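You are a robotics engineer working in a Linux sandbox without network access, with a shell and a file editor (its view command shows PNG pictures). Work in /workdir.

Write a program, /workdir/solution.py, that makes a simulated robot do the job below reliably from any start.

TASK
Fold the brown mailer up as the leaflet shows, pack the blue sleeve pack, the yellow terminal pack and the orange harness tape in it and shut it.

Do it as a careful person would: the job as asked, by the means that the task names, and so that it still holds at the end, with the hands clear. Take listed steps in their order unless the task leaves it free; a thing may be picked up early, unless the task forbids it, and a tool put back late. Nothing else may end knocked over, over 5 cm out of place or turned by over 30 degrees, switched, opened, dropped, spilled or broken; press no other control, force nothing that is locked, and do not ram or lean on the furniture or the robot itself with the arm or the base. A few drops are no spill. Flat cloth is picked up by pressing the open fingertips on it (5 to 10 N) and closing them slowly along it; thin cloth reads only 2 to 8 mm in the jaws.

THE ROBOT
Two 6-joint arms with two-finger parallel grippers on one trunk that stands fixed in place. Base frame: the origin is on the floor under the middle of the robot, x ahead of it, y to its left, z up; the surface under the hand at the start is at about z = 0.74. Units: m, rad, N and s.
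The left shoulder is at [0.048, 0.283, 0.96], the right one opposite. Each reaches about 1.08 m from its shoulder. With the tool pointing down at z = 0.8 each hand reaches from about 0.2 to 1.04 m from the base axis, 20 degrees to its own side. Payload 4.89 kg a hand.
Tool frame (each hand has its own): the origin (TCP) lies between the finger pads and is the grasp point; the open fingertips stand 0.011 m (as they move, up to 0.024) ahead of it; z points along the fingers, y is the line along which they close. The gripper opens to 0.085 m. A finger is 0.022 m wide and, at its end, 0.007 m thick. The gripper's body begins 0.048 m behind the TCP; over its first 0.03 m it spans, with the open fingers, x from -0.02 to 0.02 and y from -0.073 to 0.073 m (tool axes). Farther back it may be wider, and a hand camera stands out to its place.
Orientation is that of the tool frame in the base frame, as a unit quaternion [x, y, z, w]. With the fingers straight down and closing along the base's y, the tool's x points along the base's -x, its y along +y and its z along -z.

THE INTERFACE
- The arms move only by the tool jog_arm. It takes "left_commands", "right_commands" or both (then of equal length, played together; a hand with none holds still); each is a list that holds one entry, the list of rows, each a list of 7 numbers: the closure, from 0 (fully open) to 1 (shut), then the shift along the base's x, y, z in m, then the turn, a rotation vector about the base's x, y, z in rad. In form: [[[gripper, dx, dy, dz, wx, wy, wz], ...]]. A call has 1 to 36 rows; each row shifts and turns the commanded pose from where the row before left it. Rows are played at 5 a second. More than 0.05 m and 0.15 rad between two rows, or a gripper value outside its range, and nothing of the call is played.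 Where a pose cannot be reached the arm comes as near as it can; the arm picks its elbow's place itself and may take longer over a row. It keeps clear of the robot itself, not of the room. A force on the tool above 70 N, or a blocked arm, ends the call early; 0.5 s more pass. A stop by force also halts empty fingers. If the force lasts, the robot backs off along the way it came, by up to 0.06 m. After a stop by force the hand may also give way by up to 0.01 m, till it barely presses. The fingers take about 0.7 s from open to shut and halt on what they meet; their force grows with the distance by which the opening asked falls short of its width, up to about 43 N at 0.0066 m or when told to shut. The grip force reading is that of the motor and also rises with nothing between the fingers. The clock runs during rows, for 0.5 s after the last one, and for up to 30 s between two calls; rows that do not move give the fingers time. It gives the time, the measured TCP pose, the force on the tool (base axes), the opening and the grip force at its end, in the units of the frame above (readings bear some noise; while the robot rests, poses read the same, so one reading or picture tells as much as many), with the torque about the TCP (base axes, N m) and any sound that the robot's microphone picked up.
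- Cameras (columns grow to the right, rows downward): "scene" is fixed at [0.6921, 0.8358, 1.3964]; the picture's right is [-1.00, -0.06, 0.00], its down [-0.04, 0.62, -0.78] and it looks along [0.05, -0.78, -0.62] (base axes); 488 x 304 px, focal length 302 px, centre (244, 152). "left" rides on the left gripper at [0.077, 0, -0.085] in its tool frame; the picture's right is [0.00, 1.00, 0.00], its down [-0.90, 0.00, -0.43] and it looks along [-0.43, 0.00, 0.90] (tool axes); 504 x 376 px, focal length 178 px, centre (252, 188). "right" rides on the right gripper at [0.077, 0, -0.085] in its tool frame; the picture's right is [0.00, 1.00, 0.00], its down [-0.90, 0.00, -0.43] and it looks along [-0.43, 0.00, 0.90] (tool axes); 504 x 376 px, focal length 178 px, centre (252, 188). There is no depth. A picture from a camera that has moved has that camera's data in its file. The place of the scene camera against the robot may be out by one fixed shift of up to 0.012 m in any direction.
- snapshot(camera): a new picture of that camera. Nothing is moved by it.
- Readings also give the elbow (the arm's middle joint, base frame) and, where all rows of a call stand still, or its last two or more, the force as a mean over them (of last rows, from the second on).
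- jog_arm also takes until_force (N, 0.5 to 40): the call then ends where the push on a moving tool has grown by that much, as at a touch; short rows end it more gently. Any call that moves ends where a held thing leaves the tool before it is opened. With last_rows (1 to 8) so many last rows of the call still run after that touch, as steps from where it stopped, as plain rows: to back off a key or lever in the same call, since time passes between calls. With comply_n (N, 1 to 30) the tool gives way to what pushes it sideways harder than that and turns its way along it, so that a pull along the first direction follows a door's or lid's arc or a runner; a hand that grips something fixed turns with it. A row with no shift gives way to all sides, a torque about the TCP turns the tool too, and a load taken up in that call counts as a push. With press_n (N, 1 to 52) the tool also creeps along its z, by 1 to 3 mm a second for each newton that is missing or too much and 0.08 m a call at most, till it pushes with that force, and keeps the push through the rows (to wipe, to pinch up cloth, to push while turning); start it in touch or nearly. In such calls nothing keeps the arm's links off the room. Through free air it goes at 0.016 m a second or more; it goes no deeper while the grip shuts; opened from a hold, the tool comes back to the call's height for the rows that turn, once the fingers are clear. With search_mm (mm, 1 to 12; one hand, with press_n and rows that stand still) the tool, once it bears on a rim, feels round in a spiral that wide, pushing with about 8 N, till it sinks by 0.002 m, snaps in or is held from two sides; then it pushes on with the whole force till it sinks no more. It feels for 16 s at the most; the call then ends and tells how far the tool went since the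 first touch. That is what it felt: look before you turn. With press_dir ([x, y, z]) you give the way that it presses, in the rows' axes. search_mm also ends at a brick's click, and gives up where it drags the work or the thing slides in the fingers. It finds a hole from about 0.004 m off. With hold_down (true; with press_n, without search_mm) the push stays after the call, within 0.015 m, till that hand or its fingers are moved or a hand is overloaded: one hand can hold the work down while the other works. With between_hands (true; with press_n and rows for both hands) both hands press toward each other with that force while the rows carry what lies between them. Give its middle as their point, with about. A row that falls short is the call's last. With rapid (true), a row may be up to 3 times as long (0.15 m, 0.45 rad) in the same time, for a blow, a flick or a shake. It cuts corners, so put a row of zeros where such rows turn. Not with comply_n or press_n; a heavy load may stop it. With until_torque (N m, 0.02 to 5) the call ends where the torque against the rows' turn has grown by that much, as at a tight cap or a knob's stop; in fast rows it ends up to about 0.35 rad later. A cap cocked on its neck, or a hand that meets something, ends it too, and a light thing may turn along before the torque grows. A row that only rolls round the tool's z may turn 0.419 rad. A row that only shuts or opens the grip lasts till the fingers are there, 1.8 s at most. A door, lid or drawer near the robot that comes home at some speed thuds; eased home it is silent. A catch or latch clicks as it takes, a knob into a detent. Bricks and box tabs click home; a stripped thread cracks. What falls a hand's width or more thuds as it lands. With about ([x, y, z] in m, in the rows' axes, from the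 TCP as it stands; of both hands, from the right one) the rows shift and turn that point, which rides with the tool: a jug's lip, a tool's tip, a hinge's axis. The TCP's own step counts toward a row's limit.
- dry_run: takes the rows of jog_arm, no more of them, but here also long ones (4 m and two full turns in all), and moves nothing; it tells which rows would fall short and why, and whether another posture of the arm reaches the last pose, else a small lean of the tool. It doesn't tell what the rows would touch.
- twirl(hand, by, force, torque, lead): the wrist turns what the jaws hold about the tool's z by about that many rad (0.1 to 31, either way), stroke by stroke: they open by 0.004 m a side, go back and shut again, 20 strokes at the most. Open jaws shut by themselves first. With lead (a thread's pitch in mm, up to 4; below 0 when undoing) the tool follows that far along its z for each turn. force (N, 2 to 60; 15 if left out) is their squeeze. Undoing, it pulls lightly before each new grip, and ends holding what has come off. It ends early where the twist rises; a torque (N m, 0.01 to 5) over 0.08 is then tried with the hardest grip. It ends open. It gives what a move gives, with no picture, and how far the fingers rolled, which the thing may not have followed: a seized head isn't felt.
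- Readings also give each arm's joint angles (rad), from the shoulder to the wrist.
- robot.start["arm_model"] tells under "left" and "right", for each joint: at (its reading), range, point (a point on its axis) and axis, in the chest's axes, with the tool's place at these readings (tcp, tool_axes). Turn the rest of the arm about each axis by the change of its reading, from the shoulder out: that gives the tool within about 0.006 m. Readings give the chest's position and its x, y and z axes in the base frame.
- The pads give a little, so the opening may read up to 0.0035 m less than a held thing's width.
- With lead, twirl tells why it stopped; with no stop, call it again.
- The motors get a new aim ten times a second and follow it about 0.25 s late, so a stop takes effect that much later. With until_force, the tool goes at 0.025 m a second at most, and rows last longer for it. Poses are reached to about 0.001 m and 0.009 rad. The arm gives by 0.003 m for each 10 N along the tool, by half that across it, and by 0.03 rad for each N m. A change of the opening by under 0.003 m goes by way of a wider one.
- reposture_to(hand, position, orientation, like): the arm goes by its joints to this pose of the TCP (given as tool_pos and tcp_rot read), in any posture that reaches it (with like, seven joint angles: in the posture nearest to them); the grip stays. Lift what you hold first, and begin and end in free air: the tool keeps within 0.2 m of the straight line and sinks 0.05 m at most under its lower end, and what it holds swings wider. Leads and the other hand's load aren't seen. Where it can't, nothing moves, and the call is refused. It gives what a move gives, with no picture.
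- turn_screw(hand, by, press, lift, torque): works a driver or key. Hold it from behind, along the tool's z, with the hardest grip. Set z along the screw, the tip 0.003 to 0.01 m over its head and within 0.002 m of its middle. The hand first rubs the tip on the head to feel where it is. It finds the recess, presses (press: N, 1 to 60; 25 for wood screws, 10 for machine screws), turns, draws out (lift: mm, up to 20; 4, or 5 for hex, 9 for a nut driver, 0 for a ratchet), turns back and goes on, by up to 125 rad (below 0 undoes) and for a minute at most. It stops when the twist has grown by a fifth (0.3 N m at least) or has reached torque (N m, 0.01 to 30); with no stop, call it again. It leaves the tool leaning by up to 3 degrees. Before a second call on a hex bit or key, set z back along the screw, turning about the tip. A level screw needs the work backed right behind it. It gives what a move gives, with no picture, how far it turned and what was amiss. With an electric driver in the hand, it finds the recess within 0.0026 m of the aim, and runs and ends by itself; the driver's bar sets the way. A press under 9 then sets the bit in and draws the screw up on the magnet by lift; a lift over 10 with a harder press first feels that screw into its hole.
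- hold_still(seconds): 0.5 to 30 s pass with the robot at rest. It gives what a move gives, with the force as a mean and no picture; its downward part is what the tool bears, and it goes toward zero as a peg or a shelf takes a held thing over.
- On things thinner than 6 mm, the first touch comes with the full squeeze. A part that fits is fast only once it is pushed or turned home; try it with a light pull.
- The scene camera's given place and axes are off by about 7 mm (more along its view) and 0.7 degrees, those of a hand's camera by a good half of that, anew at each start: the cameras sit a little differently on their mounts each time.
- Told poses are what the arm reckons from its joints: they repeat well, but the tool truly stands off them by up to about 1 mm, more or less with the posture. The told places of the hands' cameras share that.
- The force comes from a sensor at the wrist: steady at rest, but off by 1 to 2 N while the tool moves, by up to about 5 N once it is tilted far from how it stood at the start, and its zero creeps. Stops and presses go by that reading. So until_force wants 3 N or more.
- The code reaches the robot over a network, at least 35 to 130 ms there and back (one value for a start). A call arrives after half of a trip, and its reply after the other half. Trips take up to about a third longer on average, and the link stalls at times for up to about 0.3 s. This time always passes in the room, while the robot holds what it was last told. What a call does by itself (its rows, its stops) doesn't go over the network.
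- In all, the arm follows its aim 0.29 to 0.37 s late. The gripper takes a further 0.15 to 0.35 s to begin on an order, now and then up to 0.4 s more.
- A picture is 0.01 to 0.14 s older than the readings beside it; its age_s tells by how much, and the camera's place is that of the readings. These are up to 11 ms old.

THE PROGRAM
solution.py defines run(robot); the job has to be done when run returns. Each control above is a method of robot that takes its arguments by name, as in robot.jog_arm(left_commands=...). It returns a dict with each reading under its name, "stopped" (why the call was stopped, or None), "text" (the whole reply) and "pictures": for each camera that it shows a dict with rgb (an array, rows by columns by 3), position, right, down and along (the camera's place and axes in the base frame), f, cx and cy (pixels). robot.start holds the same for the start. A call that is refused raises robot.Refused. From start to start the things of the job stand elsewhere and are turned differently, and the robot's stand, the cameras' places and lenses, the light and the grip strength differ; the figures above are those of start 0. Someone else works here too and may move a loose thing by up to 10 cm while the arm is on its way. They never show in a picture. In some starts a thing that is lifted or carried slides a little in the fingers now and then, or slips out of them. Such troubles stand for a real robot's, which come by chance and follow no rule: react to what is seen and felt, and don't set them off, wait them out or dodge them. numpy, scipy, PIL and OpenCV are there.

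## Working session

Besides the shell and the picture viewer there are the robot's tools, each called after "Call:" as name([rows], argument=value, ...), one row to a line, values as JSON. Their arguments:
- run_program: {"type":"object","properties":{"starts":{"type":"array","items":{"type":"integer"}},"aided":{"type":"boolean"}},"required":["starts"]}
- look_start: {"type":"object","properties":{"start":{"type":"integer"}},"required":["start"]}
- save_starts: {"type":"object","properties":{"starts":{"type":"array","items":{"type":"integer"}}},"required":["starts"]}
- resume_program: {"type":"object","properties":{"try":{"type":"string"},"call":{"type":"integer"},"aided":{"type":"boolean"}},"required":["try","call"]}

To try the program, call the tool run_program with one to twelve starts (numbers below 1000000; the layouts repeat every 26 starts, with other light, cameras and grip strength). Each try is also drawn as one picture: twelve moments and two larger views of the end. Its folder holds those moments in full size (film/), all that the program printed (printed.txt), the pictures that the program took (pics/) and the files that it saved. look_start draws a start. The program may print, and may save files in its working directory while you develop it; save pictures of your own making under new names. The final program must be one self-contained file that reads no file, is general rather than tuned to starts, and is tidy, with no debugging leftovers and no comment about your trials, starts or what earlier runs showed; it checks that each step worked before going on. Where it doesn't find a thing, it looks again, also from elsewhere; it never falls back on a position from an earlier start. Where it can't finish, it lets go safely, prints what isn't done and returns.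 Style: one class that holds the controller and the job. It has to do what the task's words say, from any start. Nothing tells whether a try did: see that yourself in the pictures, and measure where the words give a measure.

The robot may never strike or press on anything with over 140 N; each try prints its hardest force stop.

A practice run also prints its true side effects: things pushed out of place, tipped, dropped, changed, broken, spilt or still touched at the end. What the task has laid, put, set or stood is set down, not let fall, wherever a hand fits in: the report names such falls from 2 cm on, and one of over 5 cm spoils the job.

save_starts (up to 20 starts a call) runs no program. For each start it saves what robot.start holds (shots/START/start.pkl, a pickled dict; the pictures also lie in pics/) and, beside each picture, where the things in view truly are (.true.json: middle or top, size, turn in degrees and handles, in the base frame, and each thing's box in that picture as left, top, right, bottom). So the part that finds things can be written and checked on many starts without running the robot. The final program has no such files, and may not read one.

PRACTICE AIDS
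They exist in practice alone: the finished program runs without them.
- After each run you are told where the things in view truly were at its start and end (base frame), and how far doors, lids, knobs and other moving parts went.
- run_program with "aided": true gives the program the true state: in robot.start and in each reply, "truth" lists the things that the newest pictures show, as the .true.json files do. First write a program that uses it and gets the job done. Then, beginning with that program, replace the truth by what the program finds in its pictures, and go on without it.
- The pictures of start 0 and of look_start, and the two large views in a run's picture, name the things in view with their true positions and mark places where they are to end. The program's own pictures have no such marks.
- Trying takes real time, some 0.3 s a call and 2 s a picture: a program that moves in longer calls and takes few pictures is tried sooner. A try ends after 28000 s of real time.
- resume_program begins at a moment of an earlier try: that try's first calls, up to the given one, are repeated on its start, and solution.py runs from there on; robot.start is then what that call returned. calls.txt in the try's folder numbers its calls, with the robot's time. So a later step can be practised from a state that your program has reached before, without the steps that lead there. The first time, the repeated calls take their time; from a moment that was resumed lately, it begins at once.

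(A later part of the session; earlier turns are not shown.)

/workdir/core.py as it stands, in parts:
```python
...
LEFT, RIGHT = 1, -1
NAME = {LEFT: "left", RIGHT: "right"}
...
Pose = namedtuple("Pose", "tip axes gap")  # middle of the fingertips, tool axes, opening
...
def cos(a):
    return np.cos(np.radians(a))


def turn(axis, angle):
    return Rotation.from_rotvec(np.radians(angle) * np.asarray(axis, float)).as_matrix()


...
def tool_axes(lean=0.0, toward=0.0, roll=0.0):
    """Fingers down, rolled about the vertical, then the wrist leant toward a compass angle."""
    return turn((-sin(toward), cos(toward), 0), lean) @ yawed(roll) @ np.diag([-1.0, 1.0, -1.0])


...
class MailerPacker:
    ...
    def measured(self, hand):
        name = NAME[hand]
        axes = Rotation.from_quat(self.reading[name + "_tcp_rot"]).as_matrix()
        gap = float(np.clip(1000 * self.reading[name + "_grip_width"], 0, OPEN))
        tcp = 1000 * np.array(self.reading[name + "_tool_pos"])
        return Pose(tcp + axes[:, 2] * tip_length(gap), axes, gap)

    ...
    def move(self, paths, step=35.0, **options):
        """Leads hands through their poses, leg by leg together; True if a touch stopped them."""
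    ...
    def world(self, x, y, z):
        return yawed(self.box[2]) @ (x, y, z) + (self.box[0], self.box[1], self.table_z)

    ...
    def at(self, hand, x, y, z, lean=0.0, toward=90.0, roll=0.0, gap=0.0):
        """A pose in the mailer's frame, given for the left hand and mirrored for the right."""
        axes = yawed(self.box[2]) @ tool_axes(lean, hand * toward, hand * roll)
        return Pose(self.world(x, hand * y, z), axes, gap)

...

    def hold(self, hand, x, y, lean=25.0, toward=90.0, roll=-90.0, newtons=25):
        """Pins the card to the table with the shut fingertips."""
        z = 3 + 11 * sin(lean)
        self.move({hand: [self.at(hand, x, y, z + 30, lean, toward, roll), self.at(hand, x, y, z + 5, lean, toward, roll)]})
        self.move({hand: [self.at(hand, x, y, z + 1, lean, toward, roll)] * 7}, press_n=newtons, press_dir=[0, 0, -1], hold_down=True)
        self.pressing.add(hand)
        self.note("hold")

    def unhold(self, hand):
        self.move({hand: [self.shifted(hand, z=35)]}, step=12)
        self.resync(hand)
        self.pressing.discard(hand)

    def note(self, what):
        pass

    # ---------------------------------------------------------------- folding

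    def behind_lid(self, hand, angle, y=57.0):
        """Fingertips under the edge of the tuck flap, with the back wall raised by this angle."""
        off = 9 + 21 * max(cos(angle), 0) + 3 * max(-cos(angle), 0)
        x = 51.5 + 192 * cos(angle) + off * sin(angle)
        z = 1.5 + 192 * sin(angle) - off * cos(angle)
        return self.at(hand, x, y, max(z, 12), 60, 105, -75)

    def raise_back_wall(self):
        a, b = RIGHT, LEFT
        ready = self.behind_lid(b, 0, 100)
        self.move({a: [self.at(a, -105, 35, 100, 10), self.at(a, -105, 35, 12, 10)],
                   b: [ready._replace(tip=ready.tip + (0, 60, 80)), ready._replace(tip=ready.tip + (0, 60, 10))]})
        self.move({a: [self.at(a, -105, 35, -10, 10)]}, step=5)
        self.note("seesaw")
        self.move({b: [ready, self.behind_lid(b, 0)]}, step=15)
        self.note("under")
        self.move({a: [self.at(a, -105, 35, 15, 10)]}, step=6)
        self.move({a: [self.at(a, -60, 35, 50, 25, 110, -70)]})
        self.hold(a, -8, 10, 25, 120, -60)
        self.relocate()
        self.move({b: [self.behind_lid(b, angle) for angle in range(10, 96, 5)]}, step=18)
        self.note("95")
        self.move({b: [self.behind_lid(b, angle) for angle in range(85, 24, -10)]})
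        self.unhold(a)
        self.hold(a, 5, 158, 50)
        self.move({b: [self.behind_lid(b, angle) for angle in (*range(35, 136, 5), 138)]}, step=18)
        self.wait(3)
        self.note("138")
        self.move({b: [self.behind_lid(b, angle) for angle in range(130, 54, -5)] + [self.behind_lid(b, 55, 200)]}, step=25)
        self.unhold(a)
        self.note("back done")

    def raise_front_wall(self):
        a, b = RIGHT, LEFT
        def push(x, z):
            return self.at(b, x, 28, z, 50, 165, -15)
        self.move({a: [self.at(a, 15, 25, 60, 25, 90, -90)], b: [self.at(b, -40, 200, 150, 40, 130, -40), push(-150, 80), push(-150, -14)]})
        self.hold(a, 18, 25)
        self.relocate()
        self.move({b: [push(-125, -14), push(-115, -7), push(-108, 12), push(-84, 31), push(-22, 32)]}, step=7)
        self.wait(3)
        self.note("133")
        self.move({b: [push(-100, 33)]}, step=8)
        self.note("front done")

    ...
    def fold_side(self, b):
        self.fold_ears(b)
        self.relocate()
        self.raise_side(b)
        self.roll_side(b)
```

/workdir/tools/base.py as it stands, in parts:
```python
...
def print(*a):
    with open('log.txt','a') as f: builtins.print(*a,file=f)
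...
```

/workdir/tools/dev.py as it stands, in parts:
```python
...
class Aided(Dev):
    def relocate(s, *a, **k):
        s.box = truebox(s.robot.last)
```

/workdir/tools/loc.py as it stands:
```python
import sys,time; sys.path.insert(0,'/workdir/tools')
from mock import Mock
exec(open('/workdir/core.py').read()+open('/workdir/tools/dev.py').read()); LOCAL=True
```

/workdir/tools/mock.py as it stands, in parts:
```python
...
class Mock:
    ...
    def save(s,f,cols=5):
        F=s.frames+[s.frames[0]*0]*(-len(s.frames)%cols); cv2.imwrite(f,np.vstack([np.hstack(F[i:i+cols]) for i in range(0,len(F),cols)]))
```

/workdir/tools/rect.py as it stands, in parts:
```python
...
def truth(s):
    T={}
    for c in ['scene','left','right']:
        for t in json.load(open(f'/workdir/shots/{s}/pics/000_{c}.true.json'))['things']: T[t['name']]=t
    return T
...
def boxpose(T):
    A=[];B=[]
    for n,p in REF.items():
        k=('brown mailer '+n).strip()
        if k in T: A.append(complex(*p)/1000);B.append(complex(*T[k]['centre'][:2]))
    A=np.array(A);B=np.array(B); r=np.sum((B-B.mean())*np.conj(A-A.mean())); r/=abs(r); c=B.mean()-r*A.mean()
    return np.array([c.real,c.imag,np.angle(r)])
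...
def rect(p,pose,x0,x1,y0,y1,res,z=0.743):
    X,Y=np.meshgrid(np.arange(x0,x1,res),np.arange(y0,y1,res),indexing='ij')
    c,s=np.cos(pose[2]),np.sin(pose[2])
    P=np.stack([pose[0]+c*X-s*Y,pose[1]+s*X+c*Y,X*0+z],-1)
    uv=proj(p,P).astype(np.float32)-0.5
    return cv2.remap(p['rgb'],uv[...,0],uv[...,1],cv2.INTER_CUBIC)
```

View /workdir/start0/pics/000_scene.png

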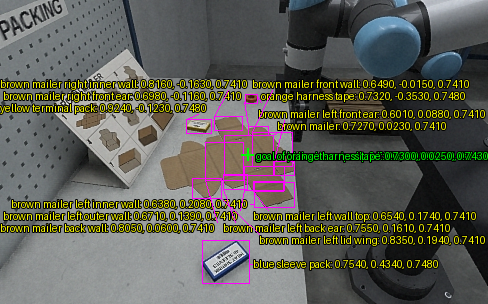

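```bash
cd /workdir; cat shots/18/pics/000_scene.true.json | python3 -c "
import json,sys
d=json.load(sys.stdin)
T=d['things'] if isinstance(d,dict) else d
for t in T: print(t)
"; ls v; ls runs/006_start18 runs/006_start18/*/ | head -60; cat tools/rect.py tools/mont.py
```

```text
{'name': 'brown mailer', 'centre': [0.73, -0.014, 0.741], 'size': [0.186, 0.103, 0.003], 'yaw': -90.0, 'tilt': 0, 'foot_top_z': [0.74, 0.743], 'box': [272, 139, 330, 206]}
{'name': 'blue sleeve pack', 'centre': [0.973, 0.308, 0.748], 'size': [0.1, 0.052, 0.016], 'yaw': 7.0, 'tilt': 0, 'foot_top_z': [0.74, 0.756], 'box': [129, 241, 183, 275]}
{'name': 'brown mailer inside', 'top': [0.734, -0.014, 0.743], 'size': [0.142, 0.076], 'yaw': -90.0}
{'name': 'yellow terminal pack', 'centre': [0.853, -0.217, 0.748], 'size': [0.08, 0.05, 0.016], 'yaw': 128.0, 'tilt': 0, 'foot_top_z': [0.74, 0.756], 'box': [262, 90, 289, 117]}
{'name': 'orange harness tape', 'centre': [0.625, -0.249, 0.748], 'size': [0.054, 0.054, 0.016], 'yaw': -116.0, 'tilt': 0, 'foot_top_z': [0.74, 0.756], 'box': [348, 104, 369, 122]}
{'name': 'brown mailer right front ear', 'centre': [0.643, -0.126, 0.741], 'handles': [[0.647, -0.142, 0.741]], 'moves': 'turns', 'axis': [-1.0, 0.01, 0.0], 'pivot': [0.641, -0.103, 0.741], 'now': -0.0, 'shut_open': [90.0, 0.0], 'box': [331, 136, 357, 155]}
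{'name': 'brown mailer left front ear', 'centre': [0.645, 0.1, 0.741], 'handles': [[0.649, 0.116, 0.741]], 'moves': 'turns', 'axis': [1.0, -0.01, 0.0], 'pivot': [0.643, 0.077, 0.741], 'now': -0.0, 'shut_open': [90.0, 0.0], 'box': [313, 206, 345, 229]}
{'name': 'brown mailer right inner wall', 'centre': [0.728, -0.219, 0.741], 'handles': [[0.728, -0.247, 0.741]], 'moves': 'turns', 'axis': [-1.0, 0.01, 0.0], 'pivot': [0.729, -0.185, 0.741], 'now': -0.0, 'shut_open': [90.0, 0.0], 'box': [299, 102, 338, 126]}
{'name': 'brown mailer right wall top', 'centre': [0.729, -0.181, 0.741], 'moves': 'turns', 'axis': [-1.0, 0.01, 0.0], 'pivot': [0.729, -0.178, 0.741], 'now': -0.0, 'shut_open': [90.0, 0.0], 'box': [299, 118, 334, 128]}
{'name': 'brown mailer right outer wall', 'centre': [0.729, -0.143, 0.741], 'moves': 'turns', 'axis': [-1.0, 0.01, 0.0], 'pivot': [0.729, -0.107, 0.741], 'now': -0.0, 'shut_open': [90.0, 0.0], 'box': [291, 120, 335, 148]}
{'name': 'brown mailer left inner wall', 'centre': [0.731, 0.192, 0.741], 'handles': [[0.731, 0.22, 0.741]], 'moves': 'turns', 'axis': [1.0, -0.01, 0.0], 'pivot': [0.731, 0.158, 0.741], 'now': -0.0, 'shut_open': [90.0, 0.0], 'box': [256, 223, 306, 263]}
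{'name': 'brown mailer left wall top', 'centre': [0.731, 0.154, 0.741], 'moves': 'turns', 'axis': [1.0, -0.01, 0.0], 'pivot': [0.731, 0.151, 0.741], 'now': -0.0, 'shut_open': [90.0, 0.0], 'box': [264, 221, 307, 235]}
{'name': 'brown mailer left outer wall', 'centre': [0.731, 0.115, 0.741], 'moves': 'turns', 'axis': [1.0, -0.01, 0.0], 'pivot': [0.73, 0.08, 0.741], 'now': -0.0, 'shut_open': [90.0, 0.0], 'box': [263, 195, 315, 234]}
{'name': 'brown mailer front wall', 'centre': [0.643, -0.013, 0.741], 'moves': 'turns', 'axis': [0.01, 1.0, 0.0], 'pivot': [0.678, -0.013, 0.741], 'now': 0.0, 'shut_open': [90.0, 0.0], 'box': [315, 149, 357, 214]}
{'name': 'brown mailer right back ear', 'centre': [0.814, -0.127, 0.741], 'handles': [[0.811, -0.144, 0.741]], 'moves': 'turns', 'axis': [-1.0, 0.01, 0.0], 'pivot': [0.817, -0.104, 0.741], 'now': 0.0, 'shut_open': [90.0, 0.0], 'box': [266, 122, 294, 139]}
a.png
all0.png
all1.png
b.png
s0_left.png
s0_right.png
s0_scene.png
runs/006_start18:
calls.txt
film
film.png
log.txt
pics
printed.txt
r7.pkl
s0.pkl
s1.pkl
s2.pkl
solution.py

runs/006_start18/film/:
00_0s.png
01_13s.png
02_20s.png
03_29s.png
04_43s.png
05_53s.png
06_56s.png
07_68s.png
08_81s.png
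09_93s.png
10_107s.png
11_129s.png

runs/006_start18/pics/:
000_left.json
000_left.png
000_right.json
000_right.png
000_scene.json
000_scene.png
018_scene.json
018_scene.png
025_scene.json
025_scene.png
031_scene.json
031_scene.png
060_right.json
060_right.png
import json,pickle,numpy as np,cv2
def truth(s):
    T={}
    for c in ['scene','left','right']:
        for t in json.load(open(f'/workdir/shots/{s}/pics/000_{c}.true.json'))['things']: T[t['name']]=t
    return T
REF={'left inner wall':(0,205.8),'right inner wall':(0,-205.8),'left front ear':(-85.5,112.7),'right front ear':(-85.5,-112.7),'left back ear':(85.4,112.7),'right back ear':(85.4,-112.7),'left lid wing':(171.3,108),'right lid wing':(171.3,-108),'left wall top':(0,167.7),'right wall top':(0,-167.7),'left outer wall':(0,128.9),'right outer wall':(0,-128.9),'':(0,0),'front wall':(-86.8,0),'back wall':(86.7,0)}
def boxpose(T):
    A=[];B=[]
    for n,p in REF.items():
        k=('brown mailer '+n).strip()
        if k in T: A.append(complex(*p)/1000);B.append(complex(*T[k]['centre'][:2]))
    A=np.array(A);B=np.array(B); r=np.sum((B-B.mean())*np.conj(A-A.mean())); r/=abs(r); c=B.mean()-r*A.mean()
    return np.array([c.real,c.imag,np.angle(r)])
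def proj(p,P):
    d=P-p['position']; z=d@p['along']
    return np.stack([p['cx']+p['f']*(d@p['right'])/z,p['cy']+p['f']*(d@p['down'])/z],-1)
def rect(p,pose,x0,x1,y0,y1,res,z=0.743):
    X,Y=np.meshgrid(np.arange(x0,x1,res),np.arange(y0,y1,res),indexing='ij')
    c,s=np.cos(pose[2]),np.sin(pose[2])
    P=np.stack([pose[0]+c*X-s*Y,pose[1]+s*X+c*Y,X*0+z],-1)
    uv=proj(p,P).astype(np.float32)-0.5
    return cv2.remap(p['rgb'],uv[...,0],uv[...,1],cv2.INTER_CUBIC)
import sys,cv2,numpy as np,pickle,os
# usage: mont.py out cols scale rot files...
out,cols,sc,rot=sys.argv[1],int(sys.argv[2]),float(sys.argv[3]),int(sys.argv[4])
ims=[]
for f in sys.argv[5:]:
    im=pickle.load(open(f,'rb'))[0]['rgb'][...,::-1].copy() if f.endswith('pkl') else cv2.imread(f)
    if rot: im=im[::-1,::-1].copy()
    im=cv2.resize(im,None,fx=sc,fy=sc,interpolation=cv2.INTER_CUBIC if sc>1 else cv2.INTER_AREA)
    cv2.putText(im,os.path.basename(f)[:-4],(3,14),0,0.5,(0,255,255),1); ims.append(im)
H=max(i.shape[0] for i in ims);W=max(i.shape[1] for i in ims)
ims=[cv2.copyMakeBorder(i,0,H-i.shape[0],0,W-i.shape[1],0) for i in ims]
while len(ims)%cols: ims.append(ims[0]*0)
cv2.imwrite(out,np.vstack([np.hstack(ims[i:i+cols]) for i in range(0,len(ims),cols)]))
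```

View /workdir/v/a.png

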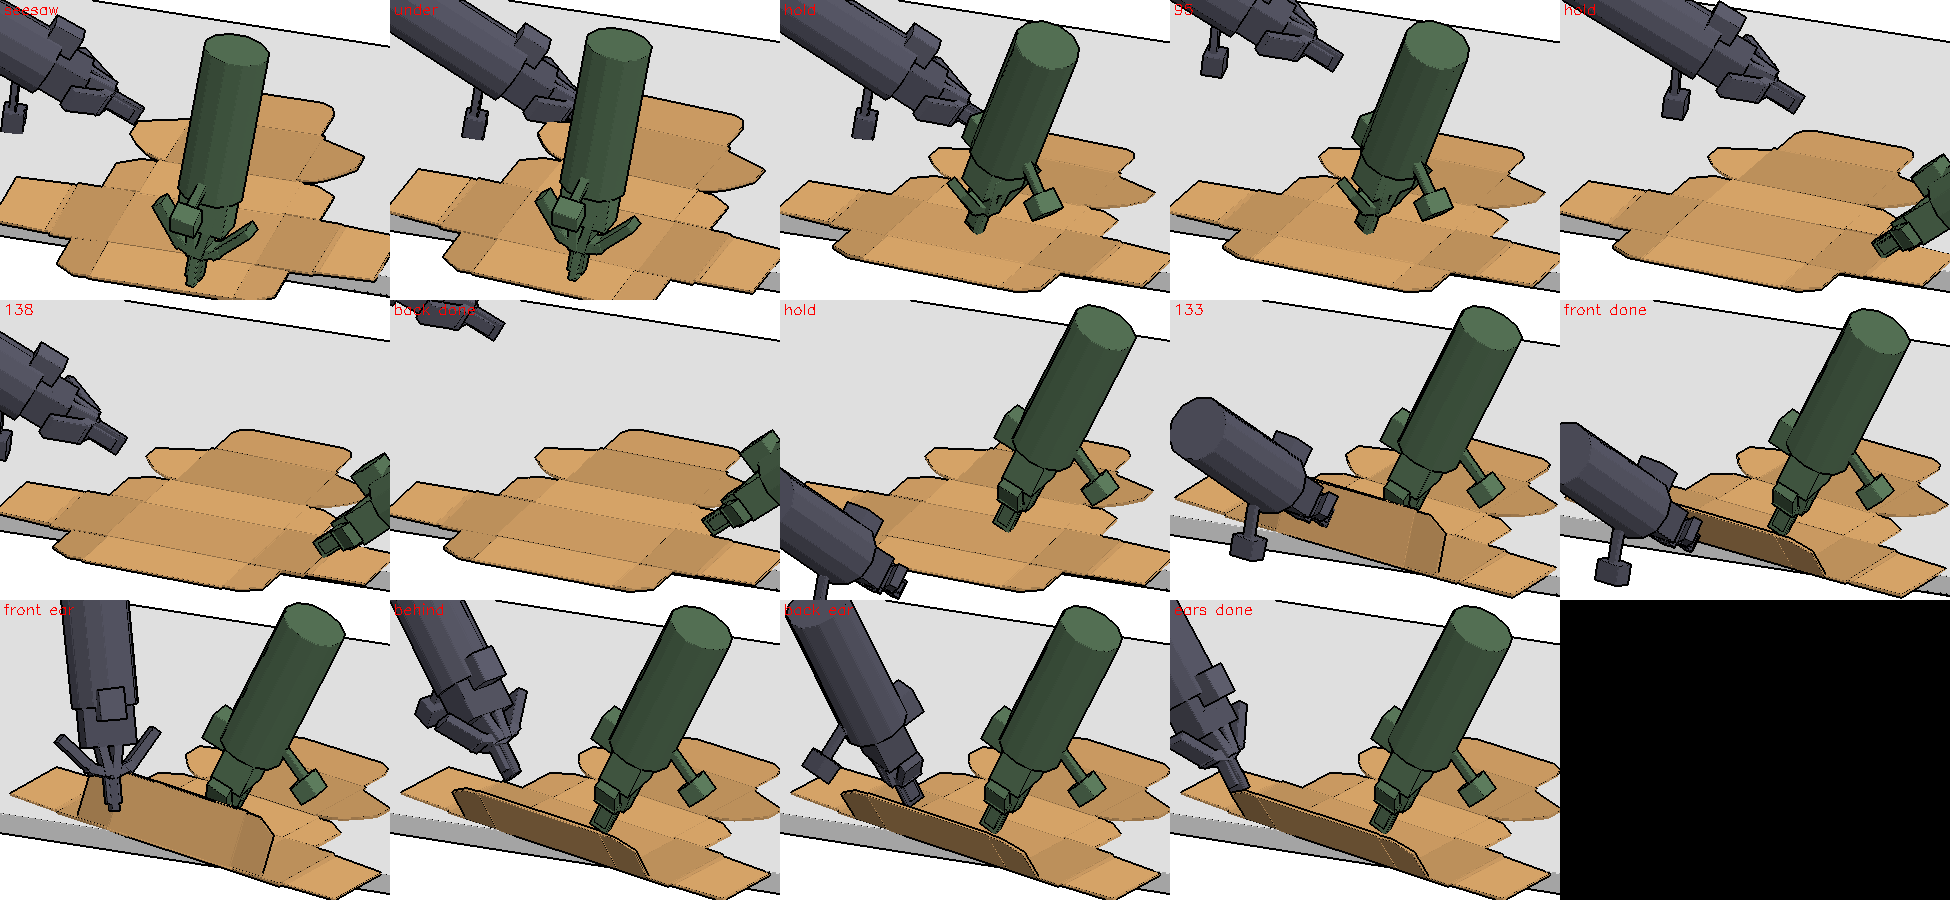

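View /workdir/runs/006_start18/film.png

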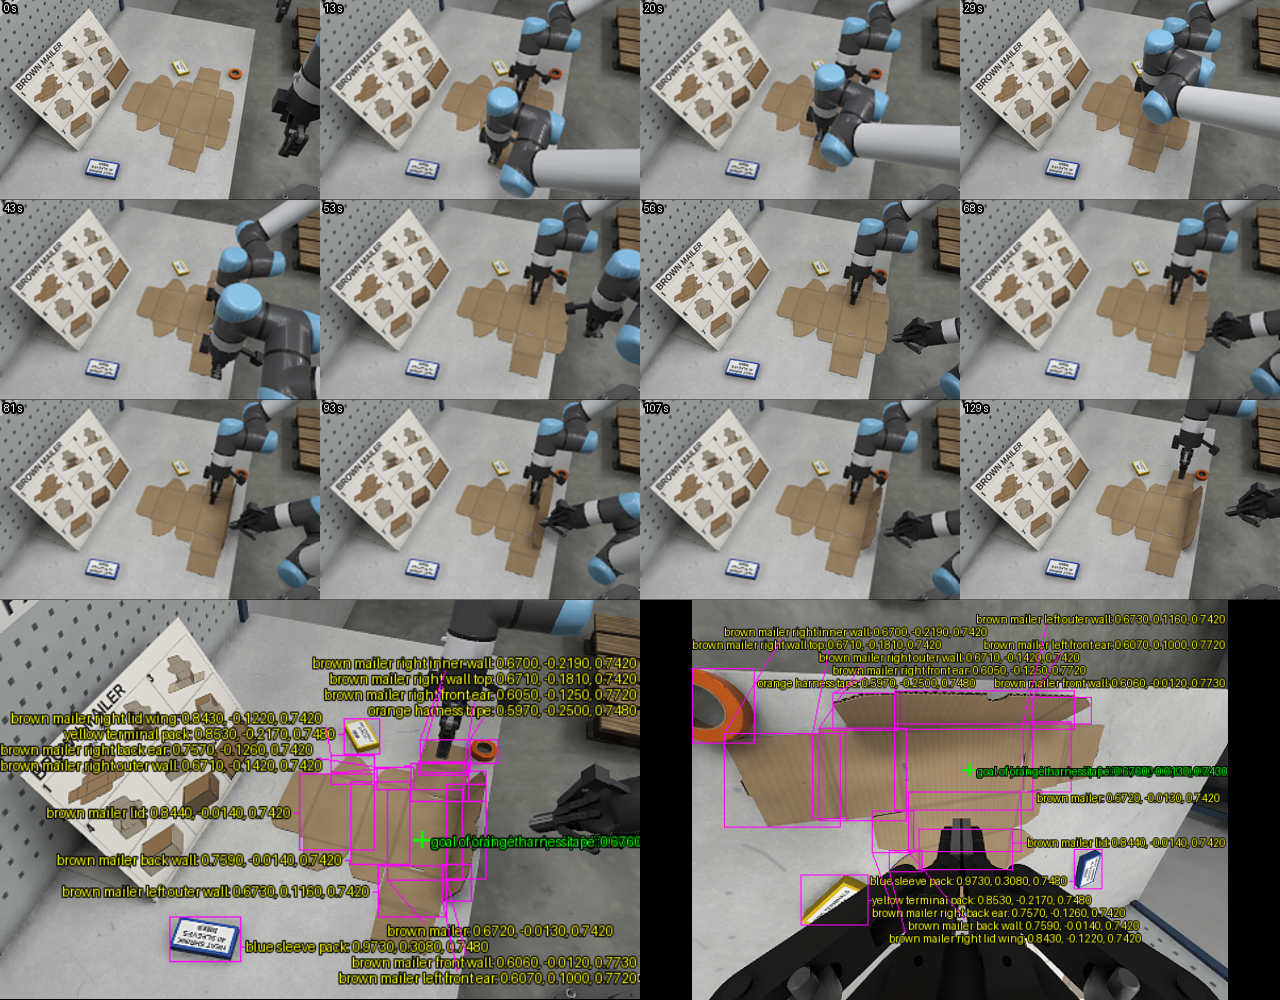

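```bash
cd /workdir; cat shots/18/pics/000_scene.true.json | python3 -c "
import json,sys
d=json.load(sys.stdin)
T=d['things'] if isinstance(d,dict) else d
for t in T[15:]: print(t)
print([k for k in d])
"; cat solution.py | tail -50; cat runs/006_start18/calls.txt | head -20
```

```text
['time_s', 'things']
        m=T.get('brown mailer')
        print(f'[{s.n}] {msg}: L',s.tip('left'),s.F('left'),'R',s.tip('right'),s.F('right'),'|',' '.join(f"{ab(n)}={t['now']:.0f}" for n,t in sorted(T.items()) if abs(t.get('now',0))>0.9),'|',(s.B.T@(np.array(m['centre'])-s.o)*1000).round(0) if m else '',(m['yaw'],m['tilt']) if m else '')
    def snap(s,c,name):
        r=s.r.snapshot(camera=c); s.n+=1; pickle.dump((r['pictures'][c],{k:v for k,v in s.last.items() if k!='pictures'},r.get('truth')),open(name+'.pkl','wb'))
        s.say(name,r)
        return r
    def rel(s,h,d,n,still=0,say=None,**kw):
        rows=[[s.g[h],*(s.B@np.array(d,float)/1000/n),0,0,0]]*n+[[s.g[h],0,0,0,0,0,0]]*still
        if 'press_dir' in kw: kw['press_dir']=[float(a) for a in s.B@kw['press_dir']]
        s.last=s.r.jog_arm(**{h+'_commands':[[[float(x) for x in r] for r in rows]]},**kw); s.n+=1; s.sync(h)
        if say: s.say(say+('*' if s.last['stopped'] else ''))

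    def rebox(s): s.setbox(truebox(s.last))
PIV={'':('centre',0,0),' left outer wall':('pivot',0,93.2),' right outer wall':('pivot',0,-93.2),' front wall':('pivot',-51.5,0),' back wall':('pivot',51.5,0)}
def truebox(r):
    t=r['truth']; T={a['name']:a for a in (t['things'] if isinstance(t,dict) else t)}
    A=[];B=[]
    for n,(k,x,y) in PIV.items():
        if 'brown mailer'+n in T: A.append(complex(x,y)/1000);B.append(complex(*T['brown mailer'+n][k][:2]))
    A=np.array(A);B=np.array(B); r=np.sum((B-B.mean())*np.conj(A-A.mean()))+0.004*np.exp(1j*rad(T['brown mailer']['yaw']+90)); r/=abs(r); c=B.mean()-r*A.mean()
    return np.array([c.real,c.imag,np.angle(r)])
def run(robot):
    b=Base(robot,truebox(robot.start))
    Q=ry(-50)@rz(-170)@DOWN
    for i in range(3):
        b.go(left=[([-90,30,33],Q),([-31,30,32],Q)]+[([-31,30,32],Q)]*2,v=8,say='125')
        b.go(left=[([-90,30,33],Q)]*3,v=8,say='rel')
    b.go(left=[([-90,30,33],Q),([-31,30,32],Q)]+[([-31,30,32],Q)]*2,v=8,say='125')
    b.last=robot.hold_still(seconds=15); b.say('15s')
    b.go(left=[([-90,30,33],Q)]*3,v=8,say='rel')
    b.go(left=[([-90,30,33],Q),([-23,30,32],Q)]+[([-23,30,32],Q)]*2,v=8,say='133')
    b.go(left=[([-90,30,33],Q)]*3,v=8,say='rel')
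    b.go(left=[([-100,50,110],Q),([-30,200,110],rz(-90)@DOWN)])
    Q=rz(-90)@DOWN
    def trial(name,Q,g,y,z,f,lifts,off=True):
        print('---',name); b.rebox()
        b.go(left=[(b.tip('left')+[0,0,20],b.B.T@b.pose('left')[1]),([25,y,40],Q,g),([25,y,z+25],Q,g),([25,y,z+25],Q,g),([25,y,z+5],Q,g)])
        b.rel('left',[0,0,-10],8,until_force=3,say='table')
        b.rel('left',[0,-14,0],10,until_force=5,say='edge')
        b.rel('left',[0,0,0],4,press_n=f,press_dir=[0,-1,0],say='press')
        a0=0
        for a1 in lifts:
            b.rel('left',[0,145*(np.cos(rad(a1))-np.cos(rad(a0))),145*(np.sin(rad(a1))-np.sin(rad(a0)))],8,3,press_n=f,press_dir=[0,-1,0],say='lift %d'%a1); a0=a1
            if b.F('left')[1]<1: break
        if off: b.rel('left',[0,30,0],4,say='off')
    trial('x 10N',Q,1,255,0,10,[5])
    trial('inner 6N',rx(-6)@DOWN,0,238-42.5+6,5,6,[5])
    trial('outer 4N',rx(6)@DOWN,0,238+50+6,5,4,[5])
    trial('x 7N',Q,1,255,0,7,[5,10,15,20,25,30])
    b.snap('scene','s1')
1 3.1 s jog_arm
2 4.4 s jog_arm
3 6.4 s jog_arm
4 8.6 s jog_arm
5 10.5 s jog_arm
6 12.8 s jog_arm
7 15.2 s jog_arm
8 17.5 s jog_arm
9 19.8 s jog_arm
10 22.1 s jog_arm
11 24.5 s jog_arm
12 26.8 s jog_arm
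13 29.1 s jog_arm
14 29.2 s snapshot
15 35.4 s jog_arm
16 37.6 s jog_arm
17 40.0 s jog_arm
18 42.7 s jog_arm
19 42.7 s snapshot
20 45.1 s jog_arm
```

```bash
cd /workdir; python3 - <<'E'
import re
s=open('core.py').read()
s=s.replace("return self.at(hand, x, y, max(z, 12), 60, 105, -75)","return self.at(hand, x, y, max(z, 12), 52, 90, 0)")
s=s.replace("self.move({a: [self.at(a, -60, 35, 50, 25, 110, -70)]})\n        self.hold(a, -8, 10, 25, 120, -60)","self.move({a: [self.at(a, -60, 35, 50, 25, 120)]})\n        self.hold(a, -8, 10, 25, 120)")
s=s.replace("lean=25.0, toward=90.0, roll=-90.0, newtons=25","lean=25.0, toward=90.0, roll=0.0, newtons=25")
s=s.replace("self.hold(a, 5, 158, 50)","self.hold(a, 5, 155, 35, 90, -90)")
s=s.replace("self.at(a, 15, 25, 60, 25, 90, -90)","self.at(a, 15, 25, 60, 25)").replace("self.hold(a, 18, 25)","self.hold(a, 22, 10)")
s=s.replace("return self.at(b, x, 28, z, 50, 165, -15)","return self.at(b, x, 28, z, 50, 165, -15)")
open('core.py','w').write(s)
E
cat > t1.py <<'E'
exec(open('/workdir/tools/loc.py').read())
r=Mock(); j=Aided(r); j.relocate(); t=time.time()
try:
    j.raise_back_wall(); j.raise_front_wall(); j.fold_side(LEFT)
except Failed as e: print(e)
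r.save('v/a.png'); print(time.time()-t,r.t)
E
python3 t1.py
```

```text
[2] seesaw: L(243,160,22 g0.0 F0,0,-0) R(-105,-35,-10 g0.0 F-0,0,1)  | d -0.8,-0.0,-0.0 t11
       | front wall/R padb 1
[3] under: L(243,57,12 g0.0 F-0,-0,0) R(-105,-35,-10 g0.0 F-0,0,1)  | d -0.8,-0.0,-0.0 t11
       | front wall/R padb 1
[7] hold: L(244,57,12 g0.0 F0,0,-1) R(-8,-11,6 g0.0 F2,1,25) bw=8 l=5 | d -0.3,-0.2,-0.1 
       | L follb/tuck flap 1, floor/R pada 4, floor/R padb 20
[8] 95: L(44,57,194 g0.0 F1,0,0) R(-9,-11,6 g0.0 F-2,-1,24) bw=93 l=5 | d -0.4,-0.3,-0.2 
       | floor/R pada 8, floor/R padb 23, L follb/tuck flap 2, L padb/tuck flap 2, L pada/tuck flap 1
[12] hold: L(237,57,57 g0.0 F-0,-0,0) R(5,-156,9 g0.0 F-0,3,25) bw=36 | d -0.3,-0.7,-0.2 
       | floor/R pada 4, floor/R padb 20, L pada/tuck flap 1, L padb/tuck flap 1, L follb/tuck flap 0, R outer wall/R pada 6, R outer wall/R padb 6, R pada/R wall top 1, R padb/R wall top 1
[14] 138: L(-84,57,139 g0.0 F1,-0,1) R(5,-156,9 g0.0 F-0,2,25) bw=132 l=7 | d -7.2,-1.3,2.1 
       | R outer wall/R pada 8, R outer wall/R padb 8, R pada/R wall top 3, R padb/R wall top 3, L follb/tuck flap 1, L padb/tuck flap 1, L pada/tuck flap 1, L back ear/L outer wall 7, R back ear/R outer wall 7
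[16] back done: L(179,200,147 g0.0 F0,0,-0) R(5,-155,37 g0.0 F0,0,0) bw=62 | d -7.8,-1.7,2.4 
       | L pada/tuck flap 1, L back ear/L outer wall 2, R back ear/R outer wall 2, R outer wall/R pada 8, R outer wall/R padb 8, R pada/R wall top 1, R padb/R wall top 3, L padb/tuck flap 0
[19] hold: L(-150,28,-14 g0.0 F0,0,0) R(22,-11,4 g0.0 F0,2,25) bw=58 | d -7.8,-1.8,2.4 
      lz=33 | floor/R padb 11, floor/R pada 2
[21] 133: L(-24,28,34 g0.0 F-6,-0,5) R(30,-11,4 g0.0 F2,0,25) bw=53 fw=133 lfe=-2 rfe=-2 | d 0.8,0.0,-0.3 
      lz=34 gap=31 | floor/R pada 3, floor/R padb 13, front wall/L pada 9, L front ear/L outer wall 8, R front ear/R outer wall 8
[22] front done: L(-100,28,33 g0.0 F-0,-0,-0) R(30,-11,4 g0.0 F1,0,25) bw=54 fw=71 | d 0.8,-0.0,-0.3 
      gap=36 | floor/R pada 2, floor/R padb 12, front wall/L pada 3
[25] front ear: L(-23,73,22 g0.0 F0,1,1) R(30,-11,4 g0.0 F1,-0,25) bw=55 fw=72 lfe=136 | d 1.1,-0.1,-0.6 
      gap=12 | floor/R pada 3, floor/R padb 12, L folla/L front ear 2, L front ear/L pada 9, L front ear/L outer wall 6, L front ear/L padb 1
[26] behind: L(81,113,22 g0.0 F0,-0,-0) R(29,-11,4 g0.0 F0,-0,25) bw=63 fw=67 lfe=73 | d 1.1,-0.1,-0.6 
      gap=23 | floor/R pada 2, floor/R padb 11, L front ear/L pada 1, L back ear/L follb 1
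[28] back ear: L(23,73,22 g0.0 F-0,1,1) R(29,-11,4 g0.0 F-0,-0,25) bw=65 fw=65 lbe=130 lfe=70 | d 1.0,-0.2,-0.5 
       | floor/R pada 2, floor/R padb 12, L back ear/L follb 2, lid/R plug 1, L back ear/L padb 3
[29] ears done: L(18,151,22 g0.0 F0,0,-0) R(29,-11,4 g0.0 F0,-0,25) bw=63 fw=64 lbe=71 lfe=69 | d 1.0,-0.2,-0.5 
       | floor/R pada 2, floor/R padb 11, L back ear/L padb 1, L back ear/L pada 0
[30] under side: L(-45,144,-27 g0.0 F0,0,0) R(28,-10,4 g0.0 F0,-0,25) bw=60 fw=64 lbe=68 lfe=69 | d -0.0,0.0,0.0 
      lz=9 | floor/R pada 2, floor/R padb 11
[31] side up: L(-33,101,42 g0.0 F-2,8,-0) R(28,-11,4 g0.0 F-1,-3,24) bw=53 fw=64 lbe=90 lfe=90 low=90 | d 0.1,-0.8,0.1 
      lz=13 | floor/R pada 3, floor/R padb 13, L outer wall/L pada 2, L outer wall/L padb 4, L front ear/L outer wall 1, L follb/L outer wall 3, L back ear/L outer wall 1, front wall/L heelb 7
[32] side released: L(-100,148,8 g0.0 F-0,-0,-0) R(28,-10,4 g0.0 F-0,-1,24) bw=54 fw=64 lbe=70 lfe=74 low=41 | d 0.1,-0.7,0.2 
       | floor/R pada 1, floor/R padb 11, L front ear/L outer wall 0, L follb/L outer wall 1
[33] outside: L(-8,247,55 g54.0 F0,-0,-0) R(28,-10,4 g0.0 F-0,-1,25) bw=55 fw=64 lbe=68 lfe=72 low=40 | d 0.1,-0.6,0.2 
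       | floor/R pada 2, floor/R padb 11
[34] risen: L(-8,124,107 g53.9 F0,1,0) R(28,-10,4 g0.0 F-0,-0,25) bw=54 fw=62 lbe=86 lfe=86 liw=6 low=84 lwt=7 | d 0.1,-0.6,0.2 
       | floor/R pada 2, floor/R padb 11, L follb/L inner wall 1, L front ear/L outer wall 0, L back ear/L outer wall 1, L inner wall/L padb 1
[35] over: L(-8,68,65 g54.2 F-0,2,2) R(28,-10,4 g0.0 F-0,-0,25) bw=54 fw=62 lbe=92 lfe=93 liw=15 low=91 lwt=73 | d 0.1,-0.7,0.2 
       | floor/R pada 2, floor/R padb 11, L front ear/L outer wall 1, L back ear/L outer wall 1, L inner wall/L padb 1, L outer wall/L pada 2
[36] down: L(-8,88,32 g15.9 F0,-1,0) R(28,-10,4 g0.0 F-0,-0,25) bw=55 fw=63 lbe=89 lfe=89 liw=75 low=89 lwt=98 | d 0.1,-0.7,0.2 
      gap=13 | floor/R pada 2, floor/R padb 11, L front ear/L outer wall 2, L back ear/L outer wall 2, L outer wall/L pada 1, L inner wall/L padb 2, L back ear/L wall top 8, L back ear/L inner wall 1, L front ear/L inner wall 3
[37] squeezed: L(-8,90,32 g9.0 F0,-1,1) R(28,-10,4 g0.0 F0,-0,25) bw=55 fw=63 lbe=89 lfe=89 liw=90 low=89 lwt=90 | d 0.1,-0.7,0.2 
      gap=18 | floor/R pada 2, floor/R padb 11, L front ear/L outer wall 1, L front ear/L inner wall 4, L back ear/L outer wall 1, L back ear/L inner wall 4, L outer wall/L pada 25, L inner wall/L padb 20
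[38] side done: L(-8,90,110 g29.8 F-0,0,0) R(28,-10,4 g0.0 F0,-0,25) bw=55 fw=63 lbe=89 lfe=90 liw=90 low=90 lwt=90 | d 0.1,-0.7,0.2 
      gap=18 | floor/R pada 2, floor/R padb 11, L front ear/L outer wall 0, L back ear/L outer wall 1
28.189348220825195 101.199999999997
```

```bash
cd /workdir; python3 - <<'E'
import sys; sys.path.insert(0,'tools')
from rect import *
for s in range(26):
    T=truth(s); b=boxpose(T)
    o=f'{s:2d} box {b[0]*1000:.0f},{b[1]*1000:.0f},{np.degrees(b[2]):.0f} '
    for n in ('blue sleeve pack','yellow terminal pack','orange harness tape'):
        t=T.get(n); o+=f"| {n[0]} {t['centre'][0]*1000:.0f},{t['centre'][1]*1000:.0f},{t['yaw']:.0f} " if t else '| - '
    print(o)
E
```

```text
 0 box 727,23,26 | b 754,434,41 | y 924,-123,168 | o 732,-353,7 
 1 box 764,-126,-16 | b 1012,83,118 | y 1005,-354,11 | o 713,-513,-16 
 2 box 731,-42,-14 | b 862,287,-65 | y 623,-355,-109 | o 676,-494,104 
 3 box 724,38,-22 | b 675,374,-159 | y 652,-265,-108 | o 833,-218,-38 
 4 box 788,-49,37 | b 876,299,-41 | y 927,-375,-172 | o 777,-291,98 
 5 box 741,-1,36 | b 762,284,-112 | y 680,-233,-70 | o 660,-376,-72 
 6 box 738,-83,6 | b 763,316,-154 | y 846,-463,12 | o 714,-407,-173 
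 7 box 745,41,-35 | b 658,361,86 | y 830,-337,24 | o 841,-234,50 
 8 box 751,61,-19 | b 899,350,-35 | y 876,-245,12 | o 751,-292,-158 
 9 box 772,-196,-143 | b 915,26,148 | y 709,-593,-173 | o 1004,-521,103 
10 box 714,111,-10 | b 761,471,88 | y 705,-299,55 | o 948,-112,75 
11 box 731,-26,-13 | b 819,307,158 | y 742,-363,141 | o 939,-245,139 
12 box 725,45,11 | b 782,357,-61 | y 887,-320,-3 | o 628,-164,85 
13 box 733,-170,-7 | b 820,227,-88 | y 869,-369,10 | o 633,-385,61 
14 box 723,27,21 | b 990,336,-35 | y 902,-186,57 | o 696,-337,41 
15 box 867,-7,151 | b 790,284,91 | y 739,-364,156 | o 687,-477,146 
16 box 858,-61,-150 | b 936,318,-115 | y 837,-354,96 | o 751,-360,-144 
17 box 696,-21,1 | b 676,415,129 | y 832,-243,36 | o 677,-351,63 
18 box 730,-14,-0 | b 973,308,7 | y 853,-217,128 | o 625,-249,-116 
19 box 729,57,-23 | b 907,381,-17 | y 767,-278,27 | o 637,-253,-8 
20 box 817,-171,-146 | b 832,104,170 | y 791,-446,172 | o 743,-576,60 
21 box 717,-24,6 | b 796,400,132 | y 835,-436,-148 | o 880,-278,21 
22 box 741,-48,-20 | b 738,305,146 | y 701,-337,172 | o 882,-363,42 
23 box 729,12,10 | b 847,343,155 | y 785,-329,106 | o 894,-223,169 
24 box 729,33,19 | b 873,346,-65 | y 896,-296,107 | o 709,-341,-122 
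25 box 727,-73,10 | b 916,247,158 | y 919,-292,113 | o 706,-461,-86 
```

View /workdir/v/a.png

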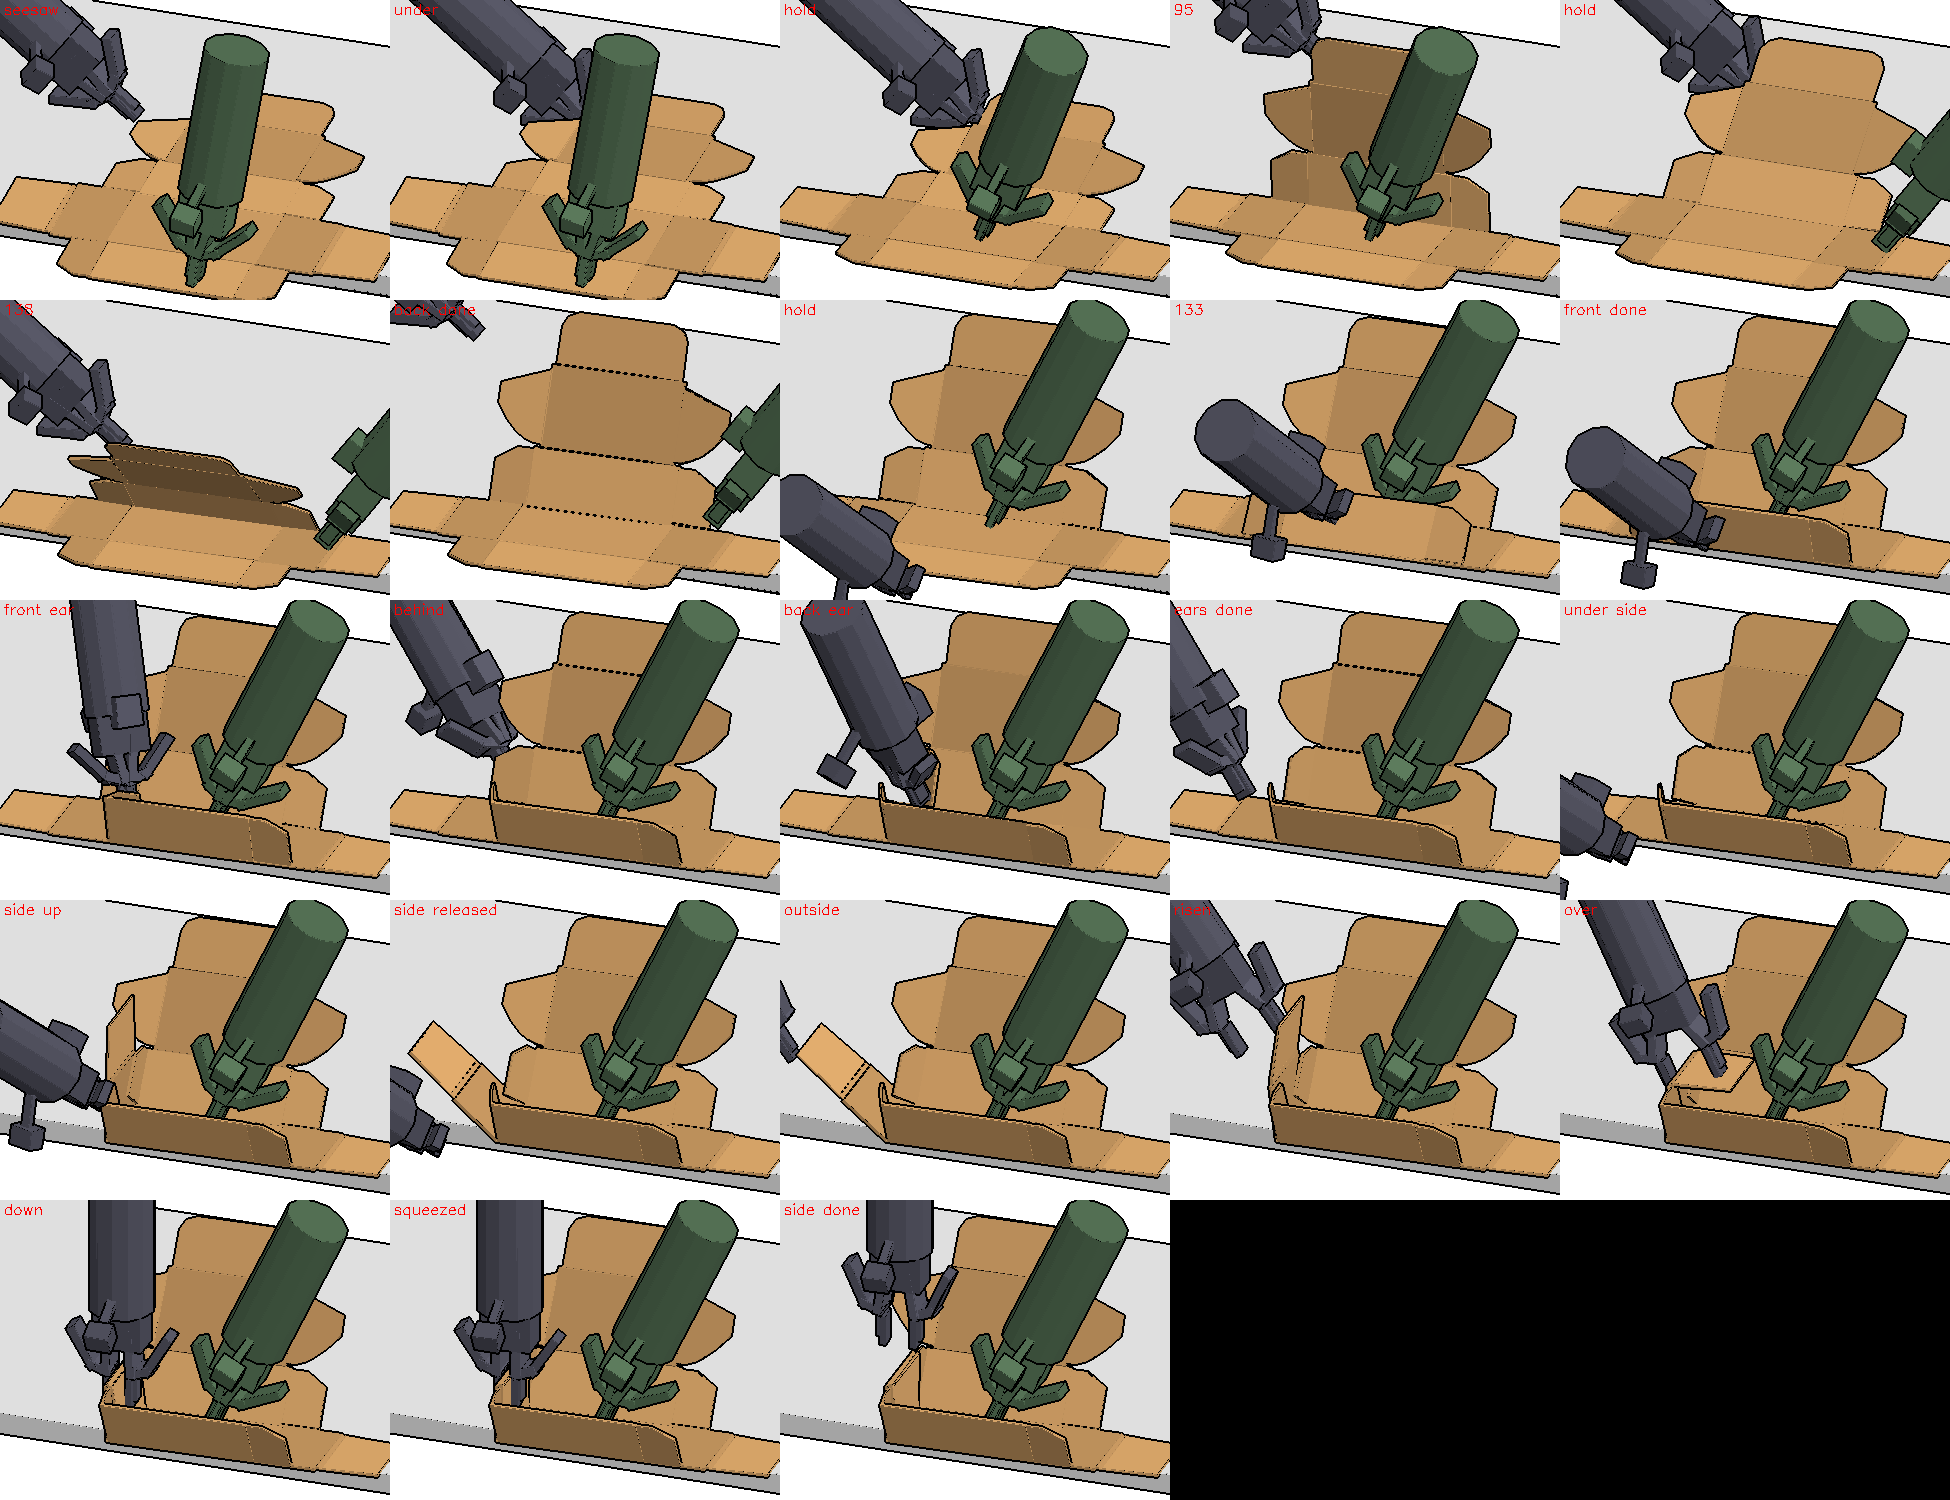

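```bash
cd /workdir; python3 - <<'E'
import sys; sys.path.insert(0,'tools')
from rect import *
ims=[]
for s in (17,):
    st=pickle.load(open(f'shots/{s}/start.pkl','rb'))
    for c in ('scene','left','right'):
        im=rect(st['pictures'][c],(0,0,0),0.45,1.1,-0.5,0.5,0.002,0.74)[...,::-1].copy()
        for x in (0.5,0.55,0.6): cv2.line(im,(0,int((x-.45)/.002)),(60,int((x-.45)/.002)),(0,0,255))
        ims.append(im)
        g=im.astype(float).mean(2); d=np.diff(np.median(g[:,100:400],axis=1))[:75]; print(c,0.45+0.002*(np.argmax(d)+.5))
cv2.imwrite('v/a.png',np.hstack(ims))
E
python3 - <<'E'
s=open('/workdir/core.py').read()
s=s.replace('''    # ---------------------------------------------------------------- folding
''','''    # ---------------------------------------------------------------- placing the blank

    def slide_blank(self, goal):
        """Puts a fingertip in the notch on either side of the lid's crease and leads the blank."""
        side = 1 if cos((self.box[2] + goal[2]) / 2) > 0 else -1
        def notch(hand, y, z):
            tip = self.world(128 + (y - 124) / 5, side * hand * y, z)
            return Pose(tip, tool_axes(0, 0, 0.5 * wrapped(self.box[2] + 90 * (1 - side))), 0.0)
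        self.move({hand: [notch(hand, 142, 100), notch(hand, 142, 8)] for hand in NAME})
        low = {}
        for hand in NAME:
            self.move({hand: [notch(hand, 142, -5)]}, step=1.5, until_force=3)
            low[hand] = self.measured(hand).tip[2] - self.table_z
        self.note("touched")
        self.move({hand: [notch(hand, 124.5, low[hand])] for hand in NAME}, step=4)
        self.note("caged")
        start, paths = self.box, {hand: [] for hand in NAME}
        for part in np.linspace(0, 1, 13)[1:]:
            self.box = start + (goal - start) * part
            for hand in NAME:
                paths[hand].append(notch(hand, 124.5, low[hand]))
        self.move(paths, step=10)
        self.note("slid")
        self.move({hand: [notch(hand, 135, 2), notch(hand, 140, 100)] for hand in NAME}, step=20)

    # ---------------------------------------------------------------- folding
''')
s=s.replace('''def turn(axis''','''def wrapped(angle):
    return (angle + 180) % 360 - 180


def turn(axis''')
open('/workdir/core.py','w').write(s)
E
cat > mk.sh <<'E'
#!/bin/bash
# mk.sh  (stdin = run function)
cd /workdir; cat core.py tools/dev.py - > solution.py; python3 -c "import ast;ast.parse(open('solution.py').read())"
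E
chmod +x mk.sh
cat > t1.py <<'E'
exec(open('/workdir/tools/loc.py').read())
r=Mock(box=(0.73,0.02,0.4),edge=0.57); j=Aided(r); j.relocate(); t=time.time()
j.slide_blank(np.array([600,0,0.])); j.note('end')
E
python3 t1.py
```

```text
scene 0.551
left 0.453
right 0.5670000000000001
[3] touched: L(132,142,-0 g0.0 F-0,0,4) R(132,-142,-0 g0.0 F-0,0,4)  | d -0.0,0.0,0.0 
      rsv=4 rlim=0 right UNREACHED=-68 | L pada/table 0, L padb/table 1, R pada/table 0, R padb/table 1
[4] caged: L(128,125,-0 g0.0 F-0,2,4) R(128,-125,-0 g0.0 F1,-1,4)  | d -0.0,0.0,0.0 
      rsv=31 rlim=12 | L pada/table 4, L padb/table 3, R pada/table 2, R padb/table 1
[5] slid: L(128,125,-0 g0.0 F1,1,4) R(128,-124,-0 g0.0 F1,0,4)  | d 3.6,2.2,1.4 
      rsv=48 | R back ear/R pada 1, L pada/table 7, L padb/table 6, R pada/table 7, R padb/table 7, L back ear/L padb 1, L lid wing/L padb 0
[6] end: L(131,140,99 g0.0 F0,0,0) R(131,-140,99 g0.0 F0,-0,0)  | d 3.6,2.2,1.4 
       | 
```

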